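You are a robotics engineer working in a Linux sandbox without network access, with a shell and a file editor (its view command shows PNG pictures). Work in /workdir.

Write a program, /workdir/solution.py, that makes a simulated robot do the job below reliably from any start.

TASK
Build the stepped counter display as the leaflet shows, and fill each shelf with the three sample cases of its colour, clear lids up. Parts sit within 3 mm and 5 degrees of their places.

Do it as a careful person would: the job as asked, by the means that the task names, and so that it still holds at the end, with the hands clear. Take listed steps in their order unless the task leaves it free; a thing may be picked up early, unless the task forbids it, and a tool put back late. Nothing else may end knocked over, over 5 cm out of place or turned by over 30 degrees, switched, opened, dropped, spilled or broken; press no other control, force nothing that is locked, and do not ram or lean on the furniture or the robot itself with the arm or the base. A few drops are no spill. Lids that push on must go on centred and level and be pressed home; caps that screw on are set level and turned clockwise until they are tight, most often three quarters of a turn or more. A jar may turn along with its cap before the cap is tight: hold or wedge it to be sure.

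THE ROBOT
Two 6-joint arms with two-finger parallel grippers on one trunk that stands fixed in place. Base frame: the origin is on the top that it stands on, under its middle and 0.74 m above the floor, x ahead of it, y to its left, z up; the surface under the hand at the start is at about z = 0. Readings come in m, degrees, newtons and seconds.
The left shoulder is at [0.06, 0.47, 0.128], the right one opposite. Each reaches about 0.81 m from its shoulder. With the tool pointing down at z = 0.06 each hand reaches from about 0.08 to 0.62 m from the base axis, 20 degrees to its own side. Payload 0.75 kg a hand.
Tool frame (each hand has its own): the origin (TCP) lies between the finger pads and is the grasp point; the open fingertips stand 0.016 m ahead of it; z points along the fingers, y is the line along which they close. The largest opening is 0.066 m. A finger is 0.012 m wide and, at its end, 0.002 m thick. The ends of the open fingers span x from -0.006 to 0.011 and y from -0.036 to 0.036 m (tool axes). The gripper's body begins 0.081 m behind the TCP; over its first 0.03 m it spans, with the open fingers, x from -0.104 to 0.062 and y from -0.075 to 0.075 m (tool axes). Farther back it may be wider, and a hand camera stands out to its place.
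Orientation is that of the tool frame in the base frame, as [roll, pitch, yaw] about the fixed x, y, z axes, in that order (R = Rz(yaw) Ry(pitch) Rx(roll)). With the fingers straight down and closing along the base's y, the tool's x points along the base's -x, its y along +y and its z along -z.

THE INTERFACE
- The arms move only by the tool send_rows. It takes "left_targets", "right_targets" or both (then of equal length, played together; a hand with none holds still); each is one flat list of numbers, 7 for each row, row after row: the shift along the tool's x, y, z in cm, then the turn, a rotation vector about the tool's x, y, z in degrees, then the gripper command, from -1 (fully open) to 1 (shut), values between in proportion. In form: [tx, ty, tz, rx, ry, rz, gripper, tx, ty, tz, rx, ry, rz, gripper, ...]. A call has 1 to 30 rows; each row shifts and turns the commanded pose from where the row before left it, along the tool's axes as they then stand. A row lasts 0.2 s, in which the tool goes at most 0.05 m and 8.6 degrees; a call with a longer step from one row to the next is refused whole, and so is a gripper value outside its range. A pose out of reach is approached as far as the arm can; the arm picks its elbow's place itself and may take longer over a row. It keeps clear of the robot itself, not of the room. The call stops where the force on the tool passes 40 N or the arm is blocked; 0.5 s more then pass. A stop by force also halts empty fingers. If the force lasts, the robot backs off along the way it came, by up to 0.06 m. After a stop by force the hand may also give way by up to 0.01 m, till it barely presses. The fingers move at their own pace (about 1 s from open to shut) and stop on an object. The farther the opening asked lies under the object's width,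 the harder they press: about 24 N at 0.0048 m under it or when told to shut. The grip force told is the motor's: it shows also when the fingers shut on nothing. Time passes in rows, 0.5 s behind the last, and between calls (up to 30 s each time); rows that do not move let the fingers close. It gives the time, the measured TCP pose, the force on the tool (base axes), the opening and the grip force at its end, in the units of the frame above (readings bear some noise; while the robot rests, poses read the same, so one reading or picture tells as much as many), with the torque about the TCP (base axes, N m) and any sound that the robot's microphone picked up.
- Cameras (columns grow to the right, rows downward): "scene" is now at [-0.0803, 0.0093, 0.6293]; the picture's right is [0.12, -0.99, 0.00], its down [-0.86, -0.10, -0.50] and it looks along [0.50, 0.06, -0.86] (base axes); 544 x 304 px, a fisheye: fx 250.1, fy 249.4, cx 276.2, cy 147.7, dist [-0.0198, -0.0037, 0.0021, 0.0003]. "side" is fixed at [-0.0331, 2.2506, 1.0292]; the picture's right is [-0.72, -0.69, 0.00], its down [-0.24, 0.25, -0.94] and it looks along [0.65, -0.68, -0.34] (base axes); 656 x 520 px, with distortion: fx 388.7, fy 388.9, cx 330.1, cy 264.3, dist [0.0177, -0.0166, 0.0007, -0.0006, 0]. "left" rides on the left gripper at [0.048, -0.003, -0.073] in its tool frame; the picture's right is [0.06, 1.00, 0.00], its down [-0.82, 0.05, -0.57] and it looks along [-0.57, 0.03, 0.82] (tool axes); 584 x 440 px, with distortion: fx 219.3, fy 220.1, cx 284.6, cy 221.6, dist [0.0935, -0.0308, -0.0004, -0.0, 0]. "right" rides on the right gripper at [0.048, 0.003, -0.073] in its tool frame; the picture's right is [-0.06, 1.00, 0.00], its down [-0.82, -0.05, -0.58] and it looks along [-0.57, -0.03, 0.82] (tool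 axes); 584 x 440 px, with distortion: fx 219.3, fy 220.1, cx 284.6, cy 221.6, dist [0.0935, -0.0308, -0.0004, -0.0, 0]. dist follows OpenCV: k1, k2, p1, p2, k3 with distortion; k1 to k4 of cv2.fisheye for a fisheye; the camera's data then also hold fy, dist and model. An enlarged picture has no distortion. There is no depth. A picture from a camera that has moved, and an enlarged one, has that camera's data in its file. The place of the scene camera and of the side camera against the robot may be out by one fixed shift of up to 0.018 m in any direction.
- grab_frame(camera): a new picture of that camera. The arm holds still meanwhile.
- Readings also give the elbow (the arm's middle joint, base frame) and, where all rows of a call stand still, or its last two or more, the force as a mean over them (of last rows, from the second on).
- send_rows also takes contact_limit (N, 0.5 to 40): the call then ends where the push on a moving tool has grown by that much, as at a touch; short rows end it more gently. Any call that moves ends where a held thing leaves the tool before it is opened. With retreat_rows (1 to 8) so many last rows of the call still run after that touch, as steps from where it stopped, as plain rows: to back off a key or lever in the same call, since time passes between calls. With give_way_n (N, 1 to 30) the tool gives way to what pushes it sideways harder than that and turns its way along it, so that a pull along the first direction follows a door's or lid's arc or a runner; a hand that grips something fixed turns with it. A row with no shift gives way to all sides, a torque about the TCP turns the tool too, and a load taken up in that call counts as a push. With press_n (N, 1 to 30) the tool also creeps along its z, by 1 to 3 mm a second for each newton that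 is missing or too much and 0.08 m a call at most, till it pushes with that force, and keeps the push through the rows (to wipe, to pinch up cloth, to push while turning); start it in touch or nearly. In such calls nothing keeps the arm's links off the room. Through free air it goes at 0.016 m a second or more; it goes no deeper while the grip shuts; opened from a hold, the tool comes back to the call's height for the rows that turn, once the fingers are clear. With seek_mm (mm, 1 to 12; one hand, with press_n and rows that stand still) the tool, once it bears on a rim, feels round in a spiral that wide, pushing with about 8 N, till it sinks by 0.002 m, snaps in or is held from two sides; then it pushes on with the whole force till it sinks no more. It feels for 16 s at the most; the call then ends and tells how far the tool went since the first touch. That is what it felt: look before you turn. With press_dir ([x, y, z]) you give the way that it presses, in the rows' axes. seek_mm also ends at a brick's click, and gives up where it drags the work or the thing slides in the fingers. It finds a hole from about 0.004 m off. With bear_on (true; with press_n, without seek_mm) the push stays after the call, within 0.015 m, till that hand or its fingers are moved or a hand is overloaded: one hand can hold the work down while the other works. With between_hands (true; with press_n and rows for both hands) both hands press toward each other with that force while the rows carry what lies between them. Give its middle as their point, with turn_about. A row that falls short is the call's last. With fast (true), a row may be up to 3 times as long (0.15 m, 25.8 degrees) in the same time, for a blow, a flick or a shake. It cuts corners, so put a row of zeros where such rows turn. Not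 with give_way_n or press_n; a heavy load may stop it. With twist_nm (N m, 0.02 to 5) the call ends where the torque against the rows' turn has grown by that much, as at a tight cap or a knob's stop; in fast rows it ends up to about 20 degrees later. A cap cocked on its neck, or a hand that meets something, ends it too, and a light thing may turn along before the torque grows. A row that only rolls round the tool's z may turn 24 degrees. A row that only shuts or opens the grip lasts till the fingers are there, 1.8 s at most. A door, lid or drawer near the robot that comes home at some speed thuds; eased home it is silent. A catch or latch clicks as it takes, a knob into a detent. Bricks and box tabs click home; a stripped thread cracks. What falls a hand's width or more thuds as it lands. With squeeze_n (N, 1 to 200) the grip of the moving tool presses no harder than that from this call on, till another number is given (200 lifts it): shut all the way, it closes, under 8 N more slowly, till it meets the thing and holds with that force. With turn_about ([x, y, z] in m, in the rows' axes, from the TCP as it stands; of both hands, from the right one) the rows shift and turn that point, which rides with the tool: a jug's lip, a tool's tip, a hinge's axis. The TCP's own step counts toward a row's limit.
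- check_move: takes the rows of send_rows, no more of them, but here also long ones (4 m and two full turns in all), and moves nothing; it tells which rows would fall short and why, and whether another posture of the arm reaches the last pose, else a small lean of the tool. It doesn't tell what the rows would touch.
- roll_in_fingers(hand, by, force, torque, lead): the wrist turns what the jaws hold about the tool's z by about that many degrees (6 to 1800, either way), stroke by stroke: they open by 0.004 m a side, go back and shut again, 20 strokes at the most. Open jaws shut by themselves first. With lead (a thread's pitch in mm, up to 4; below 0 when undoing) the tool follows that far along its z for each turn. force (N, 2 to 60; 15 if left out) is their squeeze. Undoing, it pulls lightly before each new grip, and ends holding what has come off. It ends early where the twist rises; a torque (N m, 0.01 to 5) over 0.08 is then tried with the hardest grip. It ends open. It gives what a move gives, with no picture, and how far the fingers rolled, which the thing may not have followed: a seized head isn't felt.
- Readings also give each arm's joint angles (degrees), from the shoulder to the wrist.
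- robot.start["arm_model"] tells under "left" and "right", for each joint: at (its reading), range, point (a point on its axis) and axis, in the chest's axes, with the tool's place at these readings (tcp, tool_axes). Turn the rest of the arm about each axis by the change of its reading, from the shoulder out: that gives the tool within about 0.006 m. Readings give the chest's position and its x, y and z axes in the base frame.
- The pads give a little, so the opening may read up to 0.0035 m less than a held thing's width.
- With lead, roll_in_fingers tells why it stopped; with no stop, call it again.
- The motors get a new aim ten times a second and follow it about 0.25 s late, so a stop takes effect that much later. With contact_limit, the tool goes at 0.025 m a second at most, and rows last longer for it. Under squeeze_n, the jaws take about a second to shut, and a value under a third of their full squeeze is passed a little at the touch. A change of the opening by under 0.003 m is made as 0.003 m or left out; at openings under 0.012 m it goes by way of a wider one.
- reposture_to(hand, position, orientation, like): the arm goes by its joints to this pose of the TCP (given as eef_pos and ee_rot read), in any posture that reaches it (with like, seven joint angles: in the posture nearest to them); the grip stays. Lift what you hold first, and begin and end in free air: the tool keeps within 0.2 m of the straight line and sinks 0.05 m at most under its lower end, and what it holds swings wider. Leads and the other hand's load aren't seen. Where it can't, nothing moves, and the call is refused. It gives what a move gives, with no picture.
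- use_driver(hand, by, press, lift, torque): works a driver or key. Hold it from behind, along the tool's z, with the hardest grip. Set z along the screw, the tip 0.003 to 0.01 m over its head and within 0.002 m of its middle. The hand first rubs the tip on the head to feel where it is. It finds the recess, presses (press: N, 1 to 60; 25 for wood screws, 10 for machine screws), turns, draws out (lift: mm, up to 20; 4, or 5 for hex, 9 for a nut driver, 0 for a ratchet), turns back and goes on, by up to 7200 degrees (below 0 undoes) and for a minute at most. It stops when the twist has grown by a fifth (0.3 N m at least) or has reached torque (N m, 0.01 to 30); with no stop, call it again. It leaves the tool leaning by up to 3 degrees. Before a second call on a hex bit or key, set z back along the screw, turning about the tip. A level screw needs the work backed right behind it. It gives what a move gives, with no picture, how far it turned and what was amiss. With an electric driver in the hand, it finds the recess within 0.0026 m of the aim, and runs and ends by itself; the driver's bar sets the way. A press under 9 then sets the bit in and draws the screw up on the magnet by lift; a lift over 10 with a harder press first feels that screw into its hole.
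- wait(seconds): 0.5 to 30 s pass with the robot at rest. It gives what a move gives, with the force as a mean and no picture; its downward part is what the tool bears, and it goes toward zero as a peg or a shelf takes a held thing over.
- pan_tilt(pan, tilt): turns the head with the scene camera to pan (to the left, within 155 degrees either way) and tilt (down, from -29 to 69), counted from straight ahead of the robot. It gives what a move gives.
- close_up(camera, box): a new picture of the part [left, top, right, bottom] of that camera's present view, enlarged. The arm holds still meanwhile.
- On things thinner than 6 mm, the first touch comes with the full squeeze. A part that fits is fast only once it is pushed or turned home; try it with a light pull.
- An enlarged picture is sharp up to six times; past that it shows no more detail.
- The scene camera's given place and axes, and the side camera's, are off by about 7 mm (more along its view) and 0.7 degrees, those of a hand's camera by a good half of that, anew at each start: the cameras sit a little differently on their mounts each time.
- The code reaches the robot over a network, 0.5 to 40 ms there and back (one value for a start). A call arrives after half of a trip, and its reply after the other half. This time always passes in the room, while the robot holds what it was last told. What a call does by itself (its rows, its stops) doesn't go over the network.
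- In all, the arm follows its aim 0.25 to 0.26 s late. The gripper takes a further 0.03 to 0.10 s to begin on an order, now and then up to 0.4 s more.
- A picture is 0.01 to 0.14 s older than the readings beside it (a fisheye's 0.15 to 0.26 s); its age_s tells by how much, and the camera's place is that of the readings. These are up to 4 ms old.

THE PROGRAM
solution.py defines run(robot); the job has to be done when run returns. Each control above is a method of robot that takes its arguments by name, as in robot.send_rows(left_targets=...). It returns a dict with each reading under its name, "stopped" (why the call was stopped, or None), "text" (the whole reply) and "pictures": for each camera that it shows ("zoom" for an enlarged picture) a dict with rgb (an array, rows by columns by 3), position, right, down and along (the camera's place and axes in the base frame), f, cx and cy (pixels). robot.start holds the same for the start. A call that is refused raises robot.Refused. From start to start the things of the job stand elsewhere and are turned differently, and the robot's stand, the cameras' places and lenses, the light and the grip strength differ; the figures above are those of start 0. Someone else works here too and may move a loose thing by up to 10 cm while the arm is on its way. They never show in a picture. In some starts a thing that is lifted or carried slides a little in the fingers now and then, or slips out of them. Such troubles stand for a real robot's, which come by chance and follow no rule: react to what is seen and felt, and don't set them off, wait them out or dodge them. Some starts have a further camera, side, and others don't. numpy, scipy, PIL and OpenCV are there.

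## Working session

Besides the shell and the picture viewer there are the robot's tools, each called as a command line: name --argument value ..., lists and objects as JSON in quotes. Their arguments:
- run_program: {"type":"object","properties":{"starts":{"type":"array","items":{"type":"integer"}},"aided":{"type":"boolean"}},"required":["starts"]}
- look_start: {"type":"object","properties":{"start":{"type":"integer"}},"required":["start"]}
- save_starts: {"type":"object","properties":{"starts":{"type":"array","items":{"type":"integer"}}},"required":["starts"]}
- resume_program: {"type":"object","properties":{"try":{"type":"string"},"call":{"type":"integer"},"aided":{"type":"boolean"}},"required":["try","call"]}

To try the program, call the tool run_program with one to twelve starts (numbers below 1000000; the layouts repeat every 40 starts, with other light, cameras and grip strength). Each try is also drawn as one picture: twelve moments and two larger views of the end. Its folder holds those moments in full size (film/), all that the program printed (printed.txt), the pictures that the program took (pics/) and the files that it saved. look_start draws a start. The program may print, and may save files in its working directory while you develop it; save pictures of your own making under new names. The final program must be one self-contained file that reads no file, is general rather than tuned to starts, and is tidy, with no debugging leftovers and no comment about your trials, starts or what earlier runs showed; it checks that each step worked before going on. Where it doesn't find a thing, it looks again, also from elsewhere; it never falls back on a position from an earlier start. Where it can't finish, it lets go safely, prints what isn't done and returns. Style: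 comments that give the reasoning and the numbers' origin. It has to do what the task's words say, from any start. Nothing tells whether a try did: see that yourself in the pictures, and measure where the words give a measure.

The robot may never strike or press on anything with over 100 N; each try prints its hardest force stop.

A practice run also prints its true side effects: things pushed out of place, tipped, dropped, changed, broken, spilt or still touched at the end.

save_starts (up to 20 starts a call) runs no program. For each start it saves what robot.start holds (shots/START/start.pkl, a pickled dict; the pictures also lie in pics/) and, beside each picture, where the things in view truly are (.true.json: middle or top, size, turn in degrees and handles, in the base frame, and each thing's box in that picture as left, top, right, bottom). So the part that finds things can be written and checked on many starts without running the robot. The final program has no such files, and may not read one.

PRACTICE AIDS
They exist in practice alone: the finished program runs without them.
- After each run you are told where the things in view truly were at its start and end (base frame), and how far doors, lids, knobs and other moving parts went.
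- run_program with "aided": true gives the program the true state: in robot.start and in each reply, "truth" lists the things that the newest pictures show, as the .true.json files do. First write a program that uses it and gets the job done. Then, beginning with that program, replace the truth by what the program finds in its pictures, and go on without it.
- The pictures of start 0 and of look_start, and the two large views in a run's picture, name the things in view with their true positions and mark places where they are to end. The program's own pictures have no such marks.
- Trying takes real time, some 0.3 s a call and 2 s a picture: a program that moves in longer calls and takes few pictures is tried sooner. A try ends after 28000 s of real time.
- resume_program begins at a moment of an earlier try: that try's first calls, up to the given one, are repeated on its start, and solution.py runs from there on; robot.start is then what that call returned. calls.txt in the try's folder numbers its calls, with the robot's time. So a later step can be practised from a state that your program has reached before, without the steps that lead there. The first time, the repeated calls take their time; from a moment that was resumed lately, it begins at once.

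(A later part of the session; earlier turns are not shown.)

```bash
cd /workdir; cat src/f_scene.py
```

```text
from e_arm import *


# ------------------------------------------------------------------ finding the things

TABLE = np.array([[0.22, -0.56], [0.72, 0.56]])  # the part of the table's top where things are looked for
HOLDERS = {'cheek': (92, 8, 12), 'header': (8, 105, 25)}
# The parts, those first that hide others or stand free: name, colour and how many.
KINDS = [('shelf', 'yellow', 1), ('shelf', 'pink', 1), ('cheek', 'wood', 2), ('header', 'blue', 1), ('shelf', 'teal', 1),
         *(('case', colour, 3) for colour in STEPS)]
GRIPPED = {name for name, _, _ in KINDS}
LEVEL = spread((1, 1, 0.2), (0.05, 0.05, 0.5))  # how well a thing that stands level is known after a fit
SEATED = spread((0.4, 0.3, 0.2), (0.3, 0.1, 0.2))  # and a part on the display
# The share of a thing's edges that has to show where it is believed to be; about half of what a good view gives.
CLEAR = {'plinth': 0.38, 'cheek': 0.42, 'shelf': 0.5, 'case': 0.36, 'header': 0.45, 'tray': 0.4, 'easel': 0.25}


def on_table(point):
    return ((point[:2] > TABLE[0]) & (point[:2] < TABLE[1])).all()


class Scene:
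    """What is known of the things on the table. Their frame is that of the scene camera, set level."""

    def __init__(self, robot):
        self.robot = robot
        self.left, self.right = self.arms = Arm(robot, 'left'), Arm(robot, 'right')
        self.shapes = {'plinth': plinth_shape(), 'cheek': cheek_shape(), 'shelf': shelf_shape(), 'case': case_shape(),
                       'header': header_shape(), 'easel': easel_shape(),
                       'board': block_shape((-96, 96), (-103, 103), (0, BOARD))}
        self.things, self.views, self.doubted = [], [], []
        self.head = self.lens = self.white = None
        self.level = False

    def named(self, name, colour=None):
        return [thing for thing in self.things if thing.name == name and colour in (None, thing.colour)]

    @property
    def plinth(self):
        return self.named('plinth')[0]

    def blockers(self):
        return self.things + self.left.figure.bodies + self.right.figure.bodies

    def aim_head(self):
        # With this tilt the camera has the table's working part in the middle of its picture.
        self.robot.pan_tilt(pan=0, tilt=46)
        self.robot.wait(seconds=0.5)
        self.lens = self.robot.grab_frame(camera='scene')['pictures']['scene']
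        self.head = Body('head', local=pose(self.lens['position']))

    def scene_view(self, points, aspect=1.0, least=70):
        turn = pose(turn=camera_pose(self.lens)[:3, :3])
        box = box_around(carry(inv(self.head.T @ turn), points), self.lens, aspect, least)
        picture = self.robot.close_up(camera='scene', box=box)['pictures']['zoom']
        camera = Body('camera', local=pose(turn=camera_pose(picture)[:3, :3]), parent=self.head)
        if self.white is None:
            view = View(picture, camera)
            grid = np.stack(np.meshgrid(*np.linspace(*TABLE, 60).T, 0), -1)[:, :, 0]
            self.white = white_of(view.sample(view.rgb, view.project(grid)))
        return View(picture, camera, self.white)

    def hand_view(self, arm, points=None, least=130):
        """The hand camera's view of the points, or all of its view."""
        box = [0, 0, *arm.lens['rgb'].shape[1::-1]]
        if points is not None:
            eye = arm.mount.T @ pose(turn=arm.lens_pose[:3, :3])
            box = box_around(carry(inv(eye), points), arm.lens, box[3] / box[2], least)
        picture = self.robot.close_up(camera=arm.name, box=box)['pictures']['zoom']
        if arm.white is None:
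            arm.white = white_of(picture['rgb'].astype(float))
        camera = Body('camera', local=pose(turn=(inv(arm.reading.T) @ camera_pose(picture))[:3, :3]), parent=arm.mount)
        return View(picture, camera, arm.white)

    def find_fingers(self, arm):
        """The camera sits some mm off its given place; the open fingers show where it is."""
        fingers = arm.figure.fingers
        arm.note(self.robot.wait(seconds=0.5))
        view = self.hand_view(arm, carry(arm.hand.T, np.array(list(product((-15, 20), (-55, 55), (-5, 25)))) * MM))
        fit = Fit([(view, fingers)], {arm.mount: spread(4.5, 0.45)}, [])
        starts = [[pose(arm.lens_pose[:3, 3] + arm.lens_pose[:3, 2] * ahead * MM, rot('z', turn))]
                  for ahead, turn in product(range(-12, 13, 2), (-0.7, 0, 0.7))]
        return fit.search(view, fingers, 60, starts, keep=30).refine().quality()

    def wide_view(self):
        self.views.append(self.scene_view(np.array(list(product((0.12, 0.74), (-0.55, 0.55), (0,)))), 0.6))
        return self.views[-1]

    def closer(self, centre, reach):
        """A sharp view of everything within reach of the centre, from this survey's pictures if one has it."""
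        cube = np.array(list(product((-1, 1), (-1, 1), (-0.2, 0.4))))
        for view in self.views:
            if view.f > 700 and view.shows(centre + cube * reach):
                return view
        self.views.append(self.scene_view(centre + cube * max(1.1 * reach, 0.15)))
        return self.views[-1]

    def unexplained(self, view, thing):
        """The pixels of the thing's colour that no other thing accounts for, with letters and glints filled in."""
        # Wood and yellow are alike, and they also show in the print and in glints on other parts.
        others = [other for other in self.things if other.colour and not other.rides_on(thing)
                  and thing.colour in ('wood', 'yellow', other.colour)]
        size = 1 + int(view.f / 600)
        mask = cv2.morphologyEx(view.coloured(thing.colour).astype(np.uint8), cv2.MORPH_CLOSE, np.ones((4 * size - 1,) * 2))
        return mask & ~view.covered(others, grow=size)

    def blobs(self, thing):
        """Middles of the unexplained patches of the thing's colour, largest first."""
        patches = []
        for view in self.views:
            _, _, stats, middles = cv2.connectedComponentsWithStats(self.unexplained(view, thing))
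            points = view.on_level(middles[1:], thing.shape.middle[2])
            areas = stats[1:, cv2.CC_STAT_AREA] * (norm(points - view.camera.T[:3, 3]) / view.f) ** 2
            patches += [(a, p) for a, p in zip(areas, points) if a > 0.06 * thing.shape.radius ** 2 and on_table(p)]
        blobs = []
        for _, point in sorted(patches, key=lambda patch: -patch[0]):
            if all(norm(point - other) > 0.25 * thing.shape.radius + 0.005 for other in blobs):
                blobs.append(point)
        return blobs

    def colour_share(self, view, thing):
        """How much of what the view should show of a thing has its colour."""
        eye = view.camera.T[:3, 3]
        dots = carry(thing.T, thing.shape.painted)
        dots = dots[~hidden(dots, eye, [body for body in self.blockers() if body is not thing])]
        seen = view.sample(self.unexplained(view, thing), view.project(dots)[None]) if len(dots) else 0
        return np.sum(seen) / (len(dots) + 1)

    def family(self, thing):
        return [other for other in self.things if other.rides_on(thing) and other is not thing] + [thing]

    def floor_at(self, thing, point):
        """The height of what a thing stands on at this point: parts may be on a tray, the rest is on the table."""
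        trays = self.named('tray')
        on_tray = not trays[1:] or any((np.abs(carry(inv(tray.T), point)) < tray.shape.corners.max(0))[:2].all()
                                       for tray in trays)
        return TRAY_FLOOR * MM * (thing.name in GRIPPED and on_tray)

    def levelled(self, thing):
        """The thing's pose if it stands level on the table or its tray."""
        return flat(*thing.T[:2, 3], self.floor_at(thing, thing.T[:3, 3]), yaw_of(thing.T))

    def settle(self, thing):
        """Sets right what is certain about a thing's pose, so that small errors cannot add up; gives the rest's spread."""
        if thing.askew:
            return spread(2.5, 4)
        thing.local = self.levelled(thing) if thing.parent is None else thing.seat
        return LEVEL if thing.parent is None else SEATED

    def forget(self, thing):
        self.things = [other for other in self.things if not other.rides_on(thing)]

    def match(self, thing, view, starts, reach):
        """Fits a thing that is within reach of one of these poses, and tells how much of its edge shows."""
        bodies = self.family(thing)
        height, tilt = (1, 0.15) if self.level else (12, 0.6)
        thing.local = starts[len(starts) // 2]
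        fit = Fit([(view, bodies)], {thing: spread((300, 300, height), (tilt, tilt, 1000))}, {*self.blockers(), thing})
        radius = reach * view.f / norm(thing.T[:3, 3] - view.camera.T[:3, 3])
        colour = {}
        if thing.colour:
            # Where another thing is, this one may be hidden.
            others = view.covered([other for other in self.things if other.colour and other not in bodies])
            colour = dict(paint=self.unexplained(view, thing) + 0.5 * others,
                          judge=lambda: self.colour_share(view, thing) ** 2)
        fit.search(view, bodies, radius, [[start] for start in starts], **colour)
        # Now that the turn is right, a second search settles where along its long edges the thing lies.
        return fit.search(view, bodies, 30, keep=3, **colour).refine().quality()

    def turns(self, thing, view, centre):
        """The thing's poses at the centre, turned every way; from one to the next its ends move by 6 pixels."""
        step = min(6 * norm(centre - view.camera.T[:3, 3]) / (view.f * thing.shape.radius) / DEG, 15)
        period = 360 / len(thing.shape.alike) if not any(t.colour for t in self.family(thing)[:-1]) else 360
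        return [flat(*centre[:2], self.floor_at(thing, centre), yaw) for yaw in np.arange(0, period, step)]

    def find(self, thing, given=None):
        """Tries the unexplained patches of the thing's colour till it fits one. given: the only view to use."""
        shape, best = thing.shape, (0, thing.T)
        blobs = self.blobs(thing)[:5]
        # The near part of a thing may be hidden; then its middle lies nearer than that of its patch.
        for blob in blobs[:1] + [blob - (0.25 * shape.radius, 0, 0) for blob in blobs[:1]] + blobs[1:]:
            view = given or self.closer(blob, shape.radius + 0.01)
            quality = self.match(thing, view, self.turns(thing, view, blob), 0.015 + 0.35 * shape.radius)
            share = self.colour_share(view, thing)
            log(f'find {thing.name} {thing.colour} {(thing.T[:3, 3] / MM).round(1)} {yaw_of(thing.T):.0f} q{quality:.2f} c{share:.2f}')
            if share > 0.4 and quality > best[0] and on_table(thing.T[:3, 3]):
                best = quality, thing.T
            if best[0] > CLEAR[thing.name] + 0.12:
                break
        thing.local = best[1]
        return best[0] > CLEAR[thing.name]

    def find_new(self, name, colour, count=1, given=None):
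        while len(self.named(name, colour)) < count:
            thing = Body(name, self.shapes[name], colour=colour)
            if name in HOLDERS and not self.named('tray')[1:]:
                self.things.append(Body('holder', holder_shape(*HOLDERS[name]), parent=thing))
            if not self.find(thing, given):
                return self.forget(thing)
            self.things.append(thing)

    def refind(self, thing, reach):
        """Fits a thing, with all that is on it, within reach of where it was; tells whether it is there."""
        before = thing.local
        view = self.closer(thing.T[:3, 3], thing.shape.radius + reach) if thing.name != 'easel' else self.wide_view()
        turn = min(reach / thing.shape.radius / DEG, 30)
        starts = [before @ flat(0, 0, 0, yaw) for yaw in np.linspace(-turn, turn, 2 * int(turn / 3) + 3)]
        stayed = Fit([(view, self.family(thing))], {thing: 2 * LEVEL}, self.blockers()).refine().quality(), thing.local
        moved = self.match(thing, view, starts, reach), thing.local
        quality, thing.local = moved if moved[0] > stayed[0] + 0.04 else stayed
        share = self.colour_share(view, thing) if thing.colour else 1
        there = quality > CLEAR[thing.name] and share > 0.3
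        log(f'refind {thing.name} {thing.colour} q{quality:.2f} c{share:.2f}', show(inv(before) @ thing.local), '' if there else 'GONE')
        thing.local = self.levelled(thing) if there else before
        return there

    def check_display(self):
        """Doubts those of the display's uppermost parts that the scene camera does not see on their seats."""
        parts = self.family(self.plinth)[:-1]
        if parts:
            view = self.scene_view(np.concatenate([carry(part.T, part.shape.corners) for part in parts]))
            for part in parts:
                self.settle(part)
            fit = Fit([(view, parts + [self.plinth])], {self.plinth: LEVEL, **{part: SEATED for part in parts}},
                      self.blockers()).refine()
            log('display', [(part.name[:2], round(float(fit.quality(part)), 2)) for part in parts])
            for part in parts:
                bears = any(other.parent is part or (part.name == 'cheek' and other.name == 'shelf') for other in parts)
                if not bears and fit.quality(part) < CLEAR[part.name] and fit.tally(part)[1] > 10 and part not in self.doubted:
                    self.doubted.append(part)
                    part.seat = None

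    def survey(self):
        """Makes sure that each thing is where it was, and finds anew those that are not."""
        self.views = []
        self.wide_view()
        missing = []
        for thing in [thing for thing in self.things if thing.parent is None]:
            if not self.refind(thing, 0.008):
                missing.append(thing)
        for thing in missing:
            if thing.name in GRIPPED:
                self.forget(thing)
        for thing in missing:
            if thing.name not in GRIPPED and not self.refind(thing, 0.11) and thing is self.plinth:
                before = thing.local
                if not self.find(thing):
                    thing.local = before
                    raise Lost(thing)
        self.check_display()
        for kind in KINDS:
            self.find_new(*kind)

    def find_easel(self):
        """The leaflet stands between the robot and the work, facing away."""
        easel = Body('easel', self.shapes['easel'])
        starts = [flat(x, y, 0, yaw) for x, y, yaw in product(np.arange(0.24, 0.39, 0.028), np.arange(-0.24, 0.25, 0.03),
                                                              range(-18, 19, 3))]
        quality = self.match(easel, self.views[0], starts, 0.028)
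        log('easel', (easel.T[:3, 3] / MM).round(1), round(yaw_of(easel.T), 1), round(quality, 2))
        if quality > 0.25:
            self.things.append(easel)

    def find_tray(self, parts, half_y):
        """A tray lies under these parts and is turned as the first of them."""
        tray = Body('tray', tray_shape(half_y))
        centre = np.mean([part.T[:3, 3] for part in parts], 0)
        view = self.closer(centre, 0.17)
        starts = [flat(*centre[:2], 0, yaw_of(parts[0].T) + turn) for turn in range(-6, 7, 2)]
        quality = self.match(tray, view, starts, 0.14)
        log('tray', (tray.T[:3, 3] / MM).round(1), round(yaw_of(tray.T), 1), round(quality, 2))
        if quality > 0.25:
            self.things.append(tray)

    def level_head(self):
        """Corrects the scene camera's height and tilt: the things' sizes are known and they stand level,
        the plinth on the table and the rest on trays."""
        things = [thing for thing in self.things if thing.parent is None]
        fit = Fit([(view, [thing for thing in things if view.shows(thing.T[:3, 3])]) for view in self.views],
                  {self.head: spread((0, 0, 14), (0.8, 0.8, 0)),
                   **{thing: spread((30, 30, 0.2), (0.05, 0.05, 3)) for thing in things}}, self.blockers())
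        fit.believed[1:] = [flat(*thing.T[:2, 3], TRAY_FLOOR * MM * (thing.name != 'plinth'), yaw_of(thing.T))
                            for thing in things]
        fit.refine(((4, 1.8), (4, 1.5), (3, 1.0)))
        self.level = True
        log('head', (to_step(inv(fit.believed[0]) @ self.head.T) / [MM, MM, MM, DEG, DEG, DEG]).round(2))

    def first_survey(self):
        self.wide_view()
        for kind in [('plinth', 'wood')] + KINDS[:3]:
            self.find_new(*kind)
        self.level_head()
        self.find_easel()
        self.find_tray(self.named('cheek'), 150)
        self.find_new('header', 'blue')
        self.find_new('shelf', 'teal')
        self.find_tray(self.named('shelf') + self.named('header'), 120)
        for holder in self.named('holder'):
            holder.put(holder.T, min(self.named('tray'), key=lambda tray: gap(tray.T, holder.T)[0], default=None))
        for kind in KINDS:
            self.find_new(*kind)
```

```bash
cd /workdir; cat src/g_plan.py
```

```text
from f_scene import *


# ------------------------------------------------------------------ choosing grasps and paths

def holds(tips, headings, leans):
    """Tool poses in a thing's frame, each with a cost: later tips and larger leans are less liked."""
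    return [(grasp(tip, heading, lean), 0.03 * rank + 0.004 * abs(lean) + 0.25 * (lean < 0))
            for (rank, tip), heading, lean in product(enumerate(tips), headings, leans)]


# For each part: its width between the fingers, the openings to come in with, and the ways to hold it.
# The fingers close across faces that stay free when it is seated, near its centre of mass.
GRIPS = {
    'cheek': (6, (26,), holds([(-25, 0, 42), (-40, 0, 48), (-10, 0, 34)], (0, 180), (0, 8, 16, 24, 32))),
    'shelf': (48, (62, 57), holds([(0, 0, 3.5), (0, -15, 3.5), (0, -30, 3.5)], (90,), range(-30, 36, 5))),
    'case': (35, (52, 45), holds([(0, 0, 11)], (180,), range(0, 46, 5))),
    'header': (4, (24,), holds([(0, y, 52) for y in (0, -20, -40)], (90,), range(0, 46, 5))),
}
# The same for sliding: the plinth by a ridge, a shelf by the wall between two pockets.
SLIDES = {
    'plinth': (18.8, (40,), holds([(x, CHEEK_Y, 13.5) for x in (0, 35, -35, 70, -70)], (0, 180), (0, 12, 24))),
    'shelf': (17.6, (30,), holds([(0, 27, 7.5)], (0, 180), (16, 24, 32, 40))),
}
# The hardest poses (0: of the left hand, 1: of the right) in the plinth's frame, for its two stands. The left arm
# sets the cheeks, with the grooves pointing at it. Then the right arm sets the shelves, their length pointing at
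# it, and the left arm fills them from the front.
STAND_JOBS = {
    True: [(0, grasp((-25, y, BOARD + 42), 0, 16)) for y in (-CHEEK_Y, CHEEK_Y)],
    False: [(1, grasp((STEPS[colour][0], 0, BOARD + STEPS[colour][1] + 3.5), -90, 25)) for colour in ('pink', 'yellow')]
    + [(0, grasp((STEPS['yellow'][0], y, BOARD + STEPS['yellow'][1] + 15), 180, 35)) for y in POCKETS[:2]],
}
WALL = Body('wall', block_shape((-300, 900), (-700, -585), (0, 900)))


class Planner(Scene):
    def other(self, arm):
        return self.left if arm is self.right else self.right

    def bulky(self, arm):
        """What the whole arm has to stay well clear of. While it works, the other arm is parked."""
        return self.named('easel') + [WALL] + self.other(arm).parked.bodies

    def parts(self, but=None):
        return [thing for thing in self.things if thing.name != 'easel' and thing is not but]

    def ease(self, arm, T, opening, parts=None):
        """How well the arm can stand with its hand at T: 1 with room to spare, below 0 not at all."""
        ease = min(arm.slack(T) / 18, 1) if arm.chain.slack(arm.chain.joints(T)) > -6 else -1
        if ease > 0:
            ease = min(ease, (arm.room(T, opening, self.bulky(arm), 28) - 8) / 20)
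        if ease > 0:
            ease = min(ease, (arm.room(T, opening, self.parts() if parts is None else parts, 5) - 0.5) / 4.5)
        return ease

    def choose(self, arm, thing, seat):
        """The best way for the arm to take a thing and to set it on its seat.

        Gives the merit, the hand's pose in the thing's frame, the opening, and the seat as the thing will be turned.
        """
        _, openings, ways = GRIPS[thing.name]
        best = (0, None, None, None)
        for hold, cost in sorted(ways, key=lambda way: way[1]):
            if 1 - cost <= best[0]:
                break
            set_down, last = max(((self.ease(arm, seat @ turn @ hold, openings[-1], self.parts(thing)), turn)
                                  for turn in thing.shape.alike), key=lambda option: option[0])
            if set_down <= 0:
                continue
            for first, (rank, opening) in product(thing.shape.alike, enumerate(openings)):
                take = self.ease(arm, thing.T @ first @ hold, opening)
                merit = (0.7 * min(take, set_down) + 0.15 * (take + set_down)) * (1 - cost - 0.1 * rank)
                if take > 0 and merit > best[0]:
                    best = merit, first @ hold, opening, seat @ last @ inv(first)
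        return best

    def load_of(self, arm):
        return (arm.held.shape, inv(arm.hand.T) @ arm.held.T) if arm.held else None

    def hover_over(self, arm, T, least=30):
        """The lowest pose over T from which the arm's unknown errors cannot bring it into touch with anything."""
        for height in np.arange(least, 121, 10) * MM:
            above = arm.chain.raised(T, T[2, 3] + height)
            if arm.room(above, arm.asked, self.parts(arm.held), 16, self.load_of(arm)) >= 16:
                break
        return above

    def lookouts(self, arm, point, distances=(0.15, 0.19)):
        """Poses, the best first, from which the hand's camera has a point of the table in view above its fingers."""
        options = []
        for heading, lean, back in product(range(0, 360, 30), (0, 15, 30), distances):
            T = grasp(np.array(point) / MM, heading, lean) @ pose((0, 0, -back))
            ease = self.ease(arm, T, arm.asked)
            if ease > 0.3 and arm.room(T, arm.asked, self.parts(), back / 4 / MM) > back / 5 / MM:
                options.append((ease - 0.01 * lean - 2 * back - 0.003 * abs(arm.chain.joints(T)[5]), T))
        return [T for _, T in sorted(options, key=lambda option: -option[0])]

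    def route(self, arm, goal):
        """Poses that lead straight up, over and straight down to the goal: the lowest way with 25 mm to spare, or the roomiest."""
        chain, start = arm.chain, arm.hand.T
        obstacles, load = self.parts(arm.held) + self.bulky(arm) + self.other(arm).figure.bodies, self.load_of(arm)
        options = []
        for height in max(start[2, 3], goal[2, 3]) + np.array([0, 0.02, 0.04, 0.06, 0.09, 0.12, 0.15]):
            up, down = ([chain.raised(T, z) for z in np.linspace(T[2, 3], height, int((height - T[2, 3]) / 0.05) + 2)[1:]]
                        for T in (start, goal))
            over = [chain.tool(q) for q in chain.between(chain.joints(up[-1]), chain.joints(down[-1]), 20, 10)]
            room = 25
            for T in up[1:] + over + down[1:]:
                room = arm.room(T, arm.asked, obstacles, room, load)
            options.append((room - 20 * height, up + down[::-1] + [goal]))
            if room >= 25:
                break
        return max(options, key=lambda option: option[0])[1]

    # ---- where the plinth should stand, and how it gets there

    def plinth_room(self, T):
        """How far (mm) the plinth's board at T is from trays, easel and loose things."""
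        others = [thing for thing in self.things if not thing.rides_on(self.plinth) and thing.name != 'holder']
        return clearance([Body('board', self.shapes['board'], T)], others, 12 * MM) / MM

    def reach_slack(self, T, for_cheeks):
        """How well the arms' joints do their work on the plinth at T (1: ample, 0: tight)."""
        return min(self.arms[k].chain.slack(self.arms[k].chain.joints(T @ hand)) for k, hand in STAND_JOBS[for_cheeks]) / 40

    def stand_merit(self, T, for_cheeks):
        """The same, with the arms' room beside the leaflet taken into account."""
        room = min(self.arms[k].room(T @ hand, 45, self.named('easel'), 40) for k, hand in STAND_JOBS[for_cheeks])
        return min(self.reach_slack(T, for_cheeks), (room - 8) / 32)

    def best_stand(self, for_cheeks):
        """The merit of the free pose of the plinth that best suits the arms, and that pose."""
        yaws = range(-90, -19, 10) if for_cheeks else range(110, 171, 10)
        stands = [flat(x, y, 0, yaw) for x, y, yaw in product(np.arange(0.42, 0.57, 0.01), np.arange(-0.1, 0.06, 0.01), yaws)]
        best = (-np.inf, None)
        for merit, T in sorted(((self.reach_slack(T, for_cheeks), T) for T in stands), key=lambda stand: -stand[0]):
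            if merit <= best[0]:
                break
            merit = min(merit, (self.plinth_room(T) - 4) / 8 + 0.3)
            if merit > best[0]:
                best = max(best, (min(merit, self.stand_merit(T, for_cheeks)), T), key=lambda stand: stand[0])
        return best

    def plinth_way(self, goal, turn):
        """Poses of the plinth from here to the goal, turning by so many degrees and dodging what is near."""
        start, enough = self.plinth.T, min(self.plinth_room(goal), 6)
        count = int(max(gap(start, goal)[0] / 15, abs(turn) / 10)) + 1
        dodges = sorted((np.array([x, y, 0]) * MM for x, y in product(range(0, 25, 6), range(-30, 31, 5))), key=norm)
        way = [start]
        for part in np.arange(1, count + 1) / count:
            T = flat(*(start[:2, 3] * (1 - part) + goal[:2, 3] * part), 0, yaw_of(start) + turn * part)
            best = (-np.inf, T)
            for dodge in dodges:
                room = self.plinth_room(shifted(T, dodge)) - 0.05 * norm(dodge) / MM
                best = max(best, (room, shifted(T, dodge)), key=lambda option: option[0])
                if room > enough - 0.1:
                    break
            way.append(best[1])
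        return way

    def best_stroke(self, thing, way):
        """The arm and the hold that slide a thing farthest along its way, and how many steps of it they manage."""
        _, (opening,), ways = SLIDES[thing.name]
        fixed = [other for other in self.parts() if not other.rides_on(thing)]
        riders = [Body(rider.name, rider.shape, way[0] @ inv(thing.T) @ rider.T) for rider in self.family(thing)[:-1]]
        best = (0, None, None, 0)
        for arm, (hold, cost), turn in product(self.arms, ways, thing.shape.alike):
            hands = [T @ turn @ hold for T in way]
            postures = np.array([arm.chain.joints(T) for T in hands])
            fine = np.array([arm.chain.slack(q) > 6 for q in postures])
            fine[1:] &= np.abs(np.diff(postures, axis=0)).max(1) < 40
            count = np.cumprod(fine).sum() - 1
            if count - cost <= best[0] or self.ease(arm, hands[0], opening, fixed + riders) < 0.3:
                continue
            count = next((k for k in range(count) if self.ease(arm, hands[k + 1], opening, fixed) < 0.3), count)
            if count - cost > best[0]:
                best = count - cost, arm, turn @ hold, count
        return best[1:]

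    def plinth_turn(self, goal, period):
        """Which way round to turn the plinth: the one that leaves least undone, then the one with fewer strokes."""
        short = wrap(yaw_of(goal) - yaw_of(self.plinth.T), period)
        options = []
        for turn in (short, short - np.sign(short) * period):
            way, strokes, count = self.plinth_way(goal, turn), 0, 1
            while count and len(way) > 1:
                count = self.best_stroke(self.plinth, way)[2]
                way, strokes = way[count:], strokes + 1
            options.append((max(len(way), 2), strokes, abs(turn), turn))
        return min(options)[-1]

    def best_push(self, easel, far):
        """The arm, and its poses before and after, that push the easel back by so many mm with shut fingers.

        They touch the board low down, lest it tip, and at its middle, lest it turn.
        """
        best = (0, None, None, None)
        for arm, z, heading, lean in product(self.arms, (25, 50), (0, 180), range(-30, 31, 10)):
            # The board leans back by 30 degrees, and a fingertip reaches 6 mm from its middle.
            touch = grasp((6 - z * np.tan(30 * DEG), 0, z), heading, lean)
            before, after = (easel.T @ shifted(touch, (ahead * MM, 0, 0)) for ahead in (18, -far))
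            merit = min(self.ease(arm, before, 0), arm.chain.slack(arm.chain.joints(after)) / 18) * (1 - z / 200)
            if merit > best[0] and arm.room(after, 0, self.parts(), 5) >= 5:
                best = merit, arm, before, after
        return best[1:]
```

```bash
cd /workdir; cat src/h_work.py
```

```text
from g_plan import *


# ------------------------------------------------------------------ looking with the hands, taking and moving

DEPTHS = {'cheek': RIDGE - BOARD, 'shelf': 10, 'case': 6, 'header': 20 + TONGUE}  # mm from first touch to home


class Worker(Planner):
    def wake(self):
        for arm in self.arms:
            arm.reposture(shifted(arm.reading.T, UP * max(0.01, 0.24 - arm.reading.T[2, 3])))
            arm.follow([arm.parking])
        self.aim_head()
        for arm in self.arms:
            # Where the fingers do not stand out, the hand turns to have another background.
            for turn in (0, -30 * arm.side, 30 * arm.side, -60 * arm.side):
                arm.follow([arm.parking @ flat(0, 0, 0, turn)])
                quality = self.find_fingers(arm)
                log('fingers', round(quality, 2), show(arm.mount.local @ pose(-arm.lens_pose[:3, 3])))
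                if quality > 0.6:
                    break

    def travel(self, arm, goal):
        for mover, T in ((self.other(arm), self.other(arm).parking), (arm, goal)):
            if mover is arm or mover.at_work:
                way = self.route(mover, T)
                mover.bias.rest = 0
                mover.follow(way, step_mm=30)

    def park(self):
        for arm in self.arms:
            if arm.at_work:
                self.travel(arm, arm.parking)

    def tray_at(self, point):
        """The nearest tray; it serves as a landmark, for which the plinth can stand in."""
        return min(self.named('tray') or [self.plinth], key=lambda tray: norm(tray.T[:3, 3] - point))

    def sight_in(self, arm, attempt):
        """A hand's first look is at the many parts on a tray, as its bias may be as much as 3 cm."""
        tray = self.tray_at(arm.parking[:3, 3])
        lookouts = self.lookouts(arm, tray.T[:3, 3]) or [arm.parking]
        self.travel(arm, lookouts[3 * attempt % len(lookouts)])
        self.look(arm, tray, True)

    def look(self, arm, target, first=False, site=None):
        """Measures the hand, and what it holds, against the target and the things round it.

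        first: the hand has come a long way, so its bias is known only roughly. site: points to enlarge. On
        the display the scene camera enlarges them too: it sees them from the side, which the hand's cannot.
        """
        arm.note(self.robot.wait(seconds=0.5))
        blockers = [body for body in self.blockers() if body is not arm.hand]
        held = [arm.held] if arm.held else []
        reach = target.shape.radius + (0.15 if first else 0.05)
        around = [thing for thing in self.things if (thing.colour or thing.name == 'tray') and not thing.rides_on(arm.hand)
                  and gap(thing.T, target.T)[0] * MM < reach + max(thing.shape.radius, 0.08)]
        own, others, found = [self.hand_view(arm)], [], []
        if site is not None:
            if target.rides_on(self.plinth):
                others.append(self.scene_view(site, least=90))
                around = [thing for thing in around if thing.rides_on(self.plinth)]
            own.append(self.hand_view(arm, site))
        free = {thing: self.settle(thing) for thing in around}
        free[arm.hand] = arm.bias.doubt(arm.reading.T) if first else spread(2, 0.8)
        unsure = [thing for thing in around if thing.askew]
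        sure = [thing for thing in around if not thing.askew]
        group = [target] + [thing for thing in sure if thing.rides_on(target) or target.name == 'tray']

        def hunt(node, doubt, *sights, good=0.0, wider=1.0):
            """Hunts for one pose; up to twice more, ever wider, while what is found is not good."""
            for _ in range(3):
                fit = Fit([(view, bodies) for views, bodies in sights for view in views], {node: doubt}, blockers).hunt()
                found.append(fit.results)
                if fit.refine().quality() >= good:
                    return
                doubt = doubt * wider

        def fit_all():
            return Fit([(view, around + held) for view in own + others], free, blockers).refine()

        if others:
            hunt(self.plinth, spread((4, 4, 0.2), (0.05, 0.05, 1.5)), (others, sure))
        if held:
            # A held thing can slide along the pads and turn between them, but no more.
            arm.pads.local = from_step(to_step(arm.pads.local) * (1, 0, 1, 0, 1, 0))
            free[arm.pads] = spread((3, 0.25, 3), (0.4, 4, 0.4))
            hunt(arm.pads, free[arm.pads], (own, held), good=CLEAR[arm.held.name] + 0.1, wider=(2, 1, 2, 1, 2, 1))
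        hunt(arm.hand, free[arm.hand], (own[:1], sure), (others, held), good=0.5, wider=1.5)
        for thing in unsure:
            hunt(thing, free[thing], (own + others, [thing]))
        fit = fit_all()
        if fit.quality(*group) < CLEAR[target.name] + 0.05 and target.parent is None:
            hunt(target, spread((8, 8, 0.2), (0.05, 0.05, 6)), (own + others, group))
            fit = fit_all()
        log(f'look {arm.name} {target.name} q{fit.quality(*group):.2f} all{fit.quality():.2f}', found,
            f'held{fit.quality(arm.held):.2f}' if arm.held else '', 'by',
            show(inv(arm.bias.true(arm.reading.T)) @ arm.hand.T), show(arm.pads.local @ pose(-TIP)) if arm.held else '')
        self.last_fit = fit
        for bodies in [group] + [held] * len(held):
            if fit.quality(*bodies) < CLEAR[bodies[0].name]:
                raise Lost(bodies[0])
        arm.remember_bias()
        return fit

    def come_to(self, arm, thing, hold, opening):
        """Brings the open fingers round a thing."""
        def look(first):
            small = thing.name == 'case' or thing.askew
            self.look(arm, thing, first, carry(thing.T, 1.5 * thing.shape.corners) if small else None)

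        arm.asked = opening
        # From low down the camera sees little of the plinth but one straight ridge, which leaves the pose open.
        self.travel(arm, self.hover_over(arm, thing.T @ hold, 100 if thing is self.plinth else 30))
        look(True)
        above = carry(thing.T, thing.shape.corners)[:, 2].max() - carry(thing.T @ hold, TIP)[2]
        near = shifted(thing.T @ hold, UP * (min(above, 0.012) + 0.012))
        arm.descend(near)
        arm.steer(near, 1.5, 1.0)
        look(False)
        arm.steer(shifted(thing.T @ hold, UP * 0.008), 1.0, 1.5, 3)
        arm.steer(thing.T @ hold, 1.0, 2.5, 3)
        log('at', thing.name, show(inv(thing.T @ hold) @ arm.hand.T))

    def take(self, arm, thing, hold, opening, width):
        self.come_to(arm, thing, hold, opening)
        if gap(arm.hand.T, thing.T @ hold)[0] > 5:
            raise Trouble(f'the fingers do not get round the {thing.name}')
        arm.grip(0)
        log('opening', arm.opening)
        # A finger that reaches down beside the plinth's board holds its edge, 5.5 mm outside the ridge.
        if not (arm.feels(width) or thing is self.plinth and arm.feels(width + 5.5)):
            arm.grip(opening)
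            raise Trouble(f'the fingers missed the {thing.name}')

    def slide(self, thing, way):
        """Slides a thing along its way as far as one hold allows."""
        arm, hold, count = self.best_stroke(thing, way)
        if not count:
            raise Trouble(f'no hand can slide the {thing.name}')
        log('stroke', arm.name, show(hold), count, len(way) - 1)
        width, (opening,), _ = SLIDES[thing.name]
        self.take(arm, thing, hold, opening, width)
        lead = np.zeros(6)
        try:
            for first in range(1, count + 1, 2):
                hands = [T @ hold for T in way[first:count + 1][:2]]
                arm.follow(hands, lead, step_mm=8)
                # The soft joints trail under the friction; the next move leads by as much.
                lead = (lead + 0.7 * (arm.joints_for(hands[-1]) - arm.motors.joints(arm.reading.T))).clip(-4, 4)
                log('  drag', show(inv(hands[-1]) @ arm.hand.T), lead.round(1), arm.opening)
        finally:
            arm.relax()
            thing.local = arm.hand.T @ inv(hold)
            thing.local = self.levelled(thing)
            arm.grip(opening)
            arm.rise(30)
        self.park()
        self.views = []
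        if not self.refind(thing, 0.02):
            raise Lost(thing)

    def fetch(self, arm, thing, hold, opening):
        self.take(arm, thing, hold, opening, GRIPS[thing.name][0])
        # The pads have centred the thing and set it square to them; along them it stays as it stood.
        seen = to_step(inv(thing.T @ hold) @ arm.hand.T) * (1, 0, 1, 0, 1, 0)
        arm.origin, arm.pads.local = (thing.T, thing.parent), pose(TIP)
        thing.put(arm.hand.T @ inv(hold @ from_step(seen)), arm.pads)
        arm.held = thing
        arm.rise(35)
        log('lifted', arm.opening, show(thing.T))

    def lower(self, arm, aim, depth):
        """Lets the held part down toward the aim till it is there or rests on something, which it can from depth on."""
        part, stalled = arm.held, 0
        height = (part.T[2, 3] - aim[2, 3]) / MM
        track = []
        # The shoulder sticks and slips: the hand may stand still for 4 mm of command, after a rise for 18. On a
        # part that rests, 7 mm push with 3 N.
        while stalled < 7 and height > 0.8:
            miss = (aim[:3, 3] - part.T[:3, 3]) * (1, 1, 0) / MM
            arm.push(0.7 * unit(miss) * max(norm(miss) - 0.3, 0) * (stalled < 4) - 2 * UP)
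            sunk = height - (part.T[2, 3] - aim[2, 3]) / MM
            height -= sunk
            stalled = max(0, stalled + (1.8 if height < depth + 2 else 0.5) - sunk)
            track.append(show(inv(aim) @ part.T)[:3])
        log('  lower', *track[-7:])

    def insert(self, arm, base, seat):
        """Sets the held part on its seat, given in the frame of the base."""
        part, depth = arm.held, DEPTHS[arm.held.name]
        # A shelf's seat is 2 mm from the riser behind it, so it keeps off till it is lower than the riser's top.
        aside = 5 * (part.name == 'shelf')
        # A cheek is only 0.8 mm shorter than its groove. Its tall end dips in first, well inside, and is drawn
        # against the groove's end; that brings the other end over its place.
        tilt, inside, dip = (-3, 3.5, 4.5) if part.name == 'cheek' else (0, 0, 0)

        def aim(height=0, along=0, tilt=0):
            return shifted(base.T @ seat @ pose((along * MM, 0, 0), rot('y', tilt)), UP * height * MM)

        def hand_for(T):
            return T @ inv(part.T) @ arm.hand.T

        def look(first=False):
            self.look(arm, base, first, np.r_[carry(aim(), part.shape.corners), carry(part.T, part.shape.corners)])
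            log('  seen', show(inv(aim()) @ part.T))

        def entry(height):
            return shifted(aim(depth + dip + height, inside, tilt), base.T[:3, 0] * aside * MM * (height > 6))

        self.travel(arm, self.hover_over(arm, hand_for(shifted(entry(9), -UP * (depth + 9) * MM))))
        look(True)
        for _ in range(10):
            if self.ease(arm, hand_for(aim()), GRIPS[part.name][0], []) < -0.3:
                raise BadHold(f'the {part.name} has turned too far in the fingers')
            arm.descend(hand_for(entry(9)))
            arm.steer(entry(9), 1.5, 0.5, 4, body=part)
            look()
            arm.steer(entry(6), 0.5, 0.6, 4, body=part, upright=0.15)
            if tilt:
                self.lower(arm, aim(6, inside, tilt), depth + dip - 6)
                arm.push(-aim()[:3, 0] * (inside + 3), 2)
                corner = aim() @ pose((-86 * MM, 0, 0))
                arm.line(corner @ pose(turn=rot('y', -tilt)) @ inv(corner) @ arm.command, 1.5)
                log('  hooked', show(inv(aim()) @ part.T))
            self.lower(arm, aim(0, tilt / 3), depth)
            look()
            height = (carry(part.T, part.shape.corners) - carry(aim(), part.shape.corners))[:, 2] / MM
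            if height.max() < min(depth - 3, 7):
                return
            arm.rise(depth + dip + 12 - height.min())
        raise BadHold(f'the {part.name} does not go in')

    def let_go(self, arm, T, base):
        """Leaves the held part, which should come to rest at T, on the base (None: on the table or a tray)."""
        part = arm.held
        arm.relax()
        arm.grip(GRIPS[part.name][1][-1])
        part.put(T, base)
        part.seat = arm.held = None
        arm.rise(25)

    def put_back(self, arm):
        """Sets the held part down where it was taken: by sight if that works, else by feel."""
        part, (T, base) = arm.held, arm.origin
        landmark = base or self.tray_at(T[:3, 3])
        try:
            self.insert(arm, landmark, inv(landmark.T) @ T)
        except (Lost, BadHold):
            self.travel(arm, self.hover_over(arm, T @ inv(part.T) @ arm.hand.T))
            arm.steer(shifted(T, UP * 0.03), 0.7, 0.7, body=part)
            self.lower(arm, T, 25)
        self.let_go(arm, T, base)

    def inspect(self, arm, part, base, seat, first=False):
        """Looks closely at a part on the display; if it sits on its seat, that is noted."""
        self.look(arm, part, first, carry(part.T, part.shape.corners))
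        seat = min((seat @ turn for turn in part.shape.alike), key=lambda T: gap(base.T @ T, part.T)[1])
        miss = (carry(inv(base.T @ seat) @ part.T, part.shape.middle) - part.shape.middle) / MM
        turn = gap(base.T @ seat, part.T)[1]
        log('PLACED', part.name, part.colour, miss.round(1), round(turn, 1))
        # A part is either in its recess, with a millimetre's play, or on the rim, 6 mm or more higher. It cannot be
        # lower than its seat; a fit that says so has slipped.
        part.put(shifted(part.T, UP * max(-miss[2], 0) * MM), base)
        if norm(miss[:2]) < 3.5 and miss[2] < 2.3 and turn < 3.5:
            part.seat = part.local = seat
        return part.seat is not None
```

```bash
cd /workdir; cat src/i_build.py; cat dev/harness.py
```

```text
from h_work import *


# ------------------------------------------------------------------ the job

class Builder(Worker):
    def __init__(self, robot):
        super().__init__(robot)
        self.easel_start, self.stand = None, None
        self.troubles = 0  # since a part was last fitted
        self.carrying = None  # the base and the seat for the part that a hand holds

    def places(self):
        """The places that are still empty, in the leaflet's order: kind of part, what it sits on, and where."""
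        wanted = [('cheek', 'wood', self.plinth, (0, y, BOARD)) for y in (-CHEEK_Y, CHEEK_Y)]
        wanted += [('shelf', colour, self.plinth, (x, 0, BOARD + tread)) for colour, (x, tread) in STEPS.items()]
        for colour in STEPS:
            shelf = next(iter(self.named('shelf', colour)), None)
            wanted += [('case', colour, shelf, (0, y, POCKET_FLOOR)) for y in POCKETS]
        wanted += [('header', 'blue', self.plinth, (FORK_X, 0, BOARD + FORK_FLOOR - TONGUE))]
        return [(name, colour, base, pose(np.array(at) * MM)) for name, colour, base, at in wanted
                if not any(part.parent is base and part.seat is not None and norm(part.seat[:3, 3] / MM - at) < 1
                           for part in self.named(name, colour))]

    def make_room(self):
        """Where the leaflet leaves the arms too little room, it is pushed back by 35 mm, well within 5 cm."""
        for easel in self.named('easel'):
            if self.easel_start is None:
                if min(self.best_stand(for_cheeks)[0] for for_cheeks in (True, False)) > 0.1:
                    return
                self.easel_start = easel.T
            for _ in range(3):
                left = 35 - gap(self.easel_start, easel.T)[0]
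                log('easel', show(inv(self.easel_start) @ easel.T))
                if left < 7:
                    return
                arm, before, after = self.best_push(easel, min(left, 22))
                if arm is None:
                    return
                arm.asked = 0
                self.travel(arm, self.hover_over(arm, before, 60))
                arm.steer(shifted(before, UP * 0.02), 2, 2)
                arm.steer(before, 2, 2, 3)
                arm.follow([after], step_mm=4)
                arm.steer(after, 2, 3, 3)
                log('pushed', show(inv(after) @ arm.hand.T))
                arm.follow([before, shifted(before, UP * 0.04)], step_mm=10)
                easel.local = shifted(easel.T, -easel.T[:3, 0] * min(left, 22) * MM)
                self.park()
                self.views = []
                if not self.refind(easel, 0.025):
                    raise Lost(easel)

    def stand_plinth(self, for_cheeks):
        """Slides and turns the plinth to where both arms can work on it."""
        plinth = self.plinth
        merit, goal = self.best_stand(for_cheeks)
        bare = len(self.family(plinth)) == 1
        turn = self.plinth_turn(goal, 180 if bare else 360)
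        log('stand', round(merit, 2), show(goal), turn)
        for _ in range(6):
            now = flat(*plinth.T[:3, 3], yaw_of(goal) - turn)
            if abs(turn) < 12 and self.stand_merit(now, for_cheeks) > min(merit - 0.08, 0.45) or max(gap(now, goal)) < 3:
                break
            way = self.plinth_way(goal, turn)
            if not self.best_stroke(plinth, way)[2]:
                break
            self.slide(plinth, way)
            rest = turn - wrap(yaw_of(plinth.T) - yaw_of(way[0]) - turn / 2) - turn / 2
            turn = rest + wrap(yaw_of(goal) - yaw_of(plinth.T) - rest, 180 if bare else 360)
            log('  now', show(plinth.T), turn)
        if bare:
            plinth.local = min((plinth.T @ half for half in plinth.shape.alike), key=lambda T: gap(T, goal)[1])
        self.stand = for_cheeks

    def pull_near(self, shelf):
        """Slides a far shelf sideways toward the robot, by 72 mm at most; tells whether there was room and reach for it."""
        toward = -shelf.T[:3, 0] * np.sign(shelf.T[0, 0])
        others = [thing for thing in self.parts(shelf) if thing.name != 'tray']
        way = [shelf.T]
        while len(way) < 7 and norm(self.right.chain.shoulder - way[-1][:3, 3]) > 0.53:
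            ghost = Body('shelf', shelf.shape, shifted(way[-1], toward * 0.012))
            if clearance([ghost], others, 0.02) < 0.018:
                break
            way.append(ghost.T)
        if self.best_stroke(shelf, way)[2] < 2:
            return False
        self.slide(shelf, way)
        return True

    def second_look(self, part, base, seat):
        """Inspects a doubted part once more, from another side; tells whether it sits on its seat after all."""
        arm = self.right if part.name in ('shelf', 'header') else self.left
        lookouts = self.lookouts(arm, part.T[:3, 3], (0.07, 0.1)) or self.lookouts(arm, part.T[:3, 3])
        if lookouts:
            self.travel(arm, lookouts[3 * self.troubles % len(lookouts)])
            return self.inspect(arm, part, base, seat, True)

    def pick(self, name, colour, seat):
        """Of the loose parts of this kind and the two arms, the pair that does best: arm, part and way."""
        parts = [part for part in self.named(name, colour) if part.seat is None]
        if not parts:
            self.search(name, colour)
            parts = [part for part in self.named(name, colour) if part.seat is None]
        # What lies askew on the display is in the way of the others.
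        parts = [part for part in parts if part.askew] or parts
        options = []
        for part in parts:
            for arm in sorted(self.arms, key=lambda arm: norm(arm.chain.shoulder - part.T[:3, 3])):
                options.append((arm, part, self.choose(arm, part, seat)))
                if options[-1][2][0] > 0.15:
                    break
        return max(options, key=lambda option: option[2][0])

    def fill(self, name, colour, base, seat):
        """Does one step toward filling this place."""
        arm = next((arm for arm in self.arms if arm.held), None)
        if arm is None:
            arm, part, (merit, hold, opening, T) = self.pick(name, colour, base.T @ seat)
            log('FILL', name, colour, show(seat)[:3], arm.name, round(merit, 2), show(part.T), hold is not None and show(hold))
            # The far shelf is at the end of the arm's reach, where it steers poorly.
            if name == 'shelf' and not part.askew and (not merit or arm.chain.joints(part.T @ hold)[2] < 38):
                if self.pull_near(part):
                    return
            if part.askew and self.second_look(part, base, seat):
                return
            if not merit:
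                self.stand = None
                raise Trouble(f'no hand can bring the {colour} {name} to its place')
            self.carrying = base, inv(base.T) @ T
            self.fetch(arm, part, hold, opening)
        part, (base, seat) = arm.held, self.carrying
        self.insert(arm, base, seat)
        self.let_go(arm, base.T @ seat, base)
        self.inspect(arm, part, base, seat)

    def search(self, name, colour):
        """Looks for a missing part with the scene camera, then with the hands' cameras from above."""
        count = len(self.named(name, colour)) + 1
        self.park()
        self.survey()
        for x, y in product((0.4, 0.55, 0.27), (0, 0.3, -0.3)):
            arm = self.left if y >= 0 else self.right
            lookouts = self.lookouts(arm, (x, y, 0)) if len(self.named(name, colour)) < count else []
            if lookouts:
                self.travel(arm, lookouts[self.troubles % len(lookouts)])
                arm.note(self.robot.wait(seconds=0.5))
                self.views = [self.hand_view(arm)]
                self.find_new(name, colour, count, self.views[0])
        if len(self.named(name, colour)) < count:
            raise Trouble(f'the {colour} {name} is nowhere to be seen')

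    def step(self):
        """Does the next piece of the job; tells whether there was one."""
        for arm in self.arms:
            if not arm.bias.looks:
                self.sight_in(arm, self.troubles)
        if not self.places():
            self.park()
            self.survey()
        if not self.places():
            return False
        name, colour, base, seat = self.places()[0]
        if name in ('cheek', 'shelf') and self.stand != (name == 'cheek') and not any(arm.held for arm in self.arms):
            self.park()
            self.survey()
            self.make_room()
            self.stand_plinth(name == 'cheek')
        else:
            self.fill(name, colour, base, seat)
        return True

    def clear_hands(self, put_back):
        """Takes both hands away from the work. A part that is still held stays so, or is put back."""
        for arm in self.arms:
            arm.note(self.robot.wait(seconds=0.5))
            if arm.held and not arm.feels(GRIPS[arm.held.name][0]):
                self.forget(arm.held)
                arm.held = None
            if arm.at_work:
                arm.rise(40)
            if arm.held and put_back:
                self.put_back(arm)
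        self.park()

    def recover(self, trouble):
        lost = trouble.thing if isinstance(trouble, Lost) else None
        self.clear_hands(isinstance(trouble, BadHold) or self.troubles > 3)
        if lost and lost.askew:
            self.forget(lost)
        self.survey()

    def build(self):
        self.wake()
        self.first_survey()
        trouble, fewest = None, len(self.places())
        while self.troubles < 10:
            self.checkpoint()
            try:
                if trouble:
                    self.recover(trouble)
                    trouble = None
                if not self.step():
                    return
            except Trouble as new:
                log('TROUBLE', new)
                print('Trying again:', new)
                trouble, self.troubles = new, self.troubles + 1
            if len(self.places()) < fewest:
                self.troubles, fewest = 0, len(self.places())
        raise trouble

    def checkpoint(self):
        pass

    def finish(self):
        """Sets down what a hand still holds and gets both clear; tells what is not done."""
        for _ in range(3):
            try:
                self.clear_hands(True)
                break
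            except (Trouble, self.robot.Refused) as trouble:
                print('While letting go:', trouble)
        if not self.named('plinth'):
            return ['everything']
        return [f'{colour} {name}' for name, colour, _, _ in self.places()]


def run(robot):
    builder = Builder(robot)
    try:
        builder.build()
    except (Trouble, robot.Refused) as trouble:
        print('Giving up:', trouble)
    undone = builder.finish()
    print('Not in place: ' + ', '.join(undone) if undone else 'The display is built and filled.')
# development wrapper: counts calls, saves state, looks (for offline replay) and overlays
import sys,pickle,os,traceback; sys.path.insert(0,'/workdir/src'); sys.path.insert(0,'/workdir/dev')
import c_vision
from dv import *
class Proxy:
    def __init__(s,robot,n=0): s.__dict__.update(robot=robot,n=n,start=robot.start,Refused=robot.Refused,last=robot.start,tape=None)
    def __getattr__(s,name):
        if name.startswith('__'): raise AttributeError(name)
        def f(**k):
            s.n+=1; s.last=r=getattr(s.robot,name)(**k)
            if s.tape is not None: s.tape.append(pack(r))
            return r
        return f
    def __reduce__(s): return (int,())
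def pack(r):
    r={k:v for k,v in r.items() if k!='text'}
    if r.get('pictures'): r['pictures']={c:{**m,'rgb':cv2.imencode('.png',m['rgb'])[1]} for c,m in r['pictures'].items()}
    return r
def dumps(s,*extra):
    views,s.views=s.views,[]
    for o in (s,*s.arms):
        if o.lens is not None: o.lens={**o.lens,'rgb':np.zeros(o.lens['rgb'].shape[:2]+(0,))}
    b=pickle.dumps((s,*extra)); s.views=views; return b
def save(s,tag):
    open(f'state_{tag}.pkl','wb').write(dumps(s,s.robot.n)); log('STATE',tag,'call',s.robot.n)
def rdir(run):
    run=str(run); n,_,st=run.partition(':'); return glob.glob(f'/workdir/runs/{int(n):03d}_start{st or "*"}')[0]
def load_state(robot,run,tag):
    s,n=pickle.load(open(f'{rdir(run)}/state_{tag}.pkl','rb')); s.robot=Proxy(robot,n); renew(s)
    for a in s.arms: a.robot=s.robot
    return s
class Tape:
    def __init__(s,t): s.t=list(t)
    def __getattr__(s,name):
        def f(**k):
            r=dict(s.t.pop(0))
            if r.get('pictures'): r['pictures']={c:{**m,'rgb':cv2.imdecode(m['rgb'],1)} for c,m in r['pictures'].items()}
            return r
        return f
def load_look(run,k):
    b,tape=pickle.load(open(f'{rdir(run)}/look{k:03d}.pkl','rb')); s,a,kw=pickle.loads(b); s.robot=Tape(tape); return renew(s),a,kw
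K=[0]
def picture(fit,label=''):
    ims=[draw(v,fit.pieces,label,1.4) for v,_ in fit.sights]
    H=max(i.shape[0] for i in ims); return np.hstack([np.pad(i,((0,H-i.shape[0]),(0,0),(0,0))) for i in ims])
def watch(cls):
    look=cls.look
    def wrapped(self,*a,**k):
        K[0]+=1; self.last_fit=None; b=dumps(self,a,k); self.robot.tape=[]; log('   ov',K[0],'after call',self.robot.n)
        try: return look(self,*a,**k)
        finally:
            pickle.dump((b,self.robot.tape),open(f'look{K[0]:03d}.pkl','wb')); self.robot.tape=None
            if self.last_fit: cv2.imwrite(f'ov{K[0]:03d}.jpg',picture(self.last_fit,f'{K[0]} {a[1].name}')); self.last_fit=None
    cls.look=wrapped
    def checkpoint(self): self.count=getattr(self,'count',0)+1; save(self,str(self.count))
    cls.checkpoint=checkpoint
def guarded(f):
    def run(robot):
        try: f(robot)
        except Exception: print(traceback.format_exc()[-900:])
    return run
def renew(s):
    import d_shapes as D
    new={n:getattr(D,n+'_shape')() for n in('plinth','cheek','shelf','case','header','easel')}; s.shapes.update(new)
    for t in s.things:
        if t.name in new: t.shape=new[t.name]
        if not hasattr(t,'seat'): t.seat=pose((0,np.sign(t.local[1,3])*.088,.008)) if t.name=='cheek' else None
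        if t.seat is not None and t.name=='cheek': t.seat[2,3]=D.BOARD*MM
        if t.seat is not None and t.name=='shelf': t.seat[2,3]=(D.BOARD+D.STEPS[t.colour][1])*MM
    return s
```

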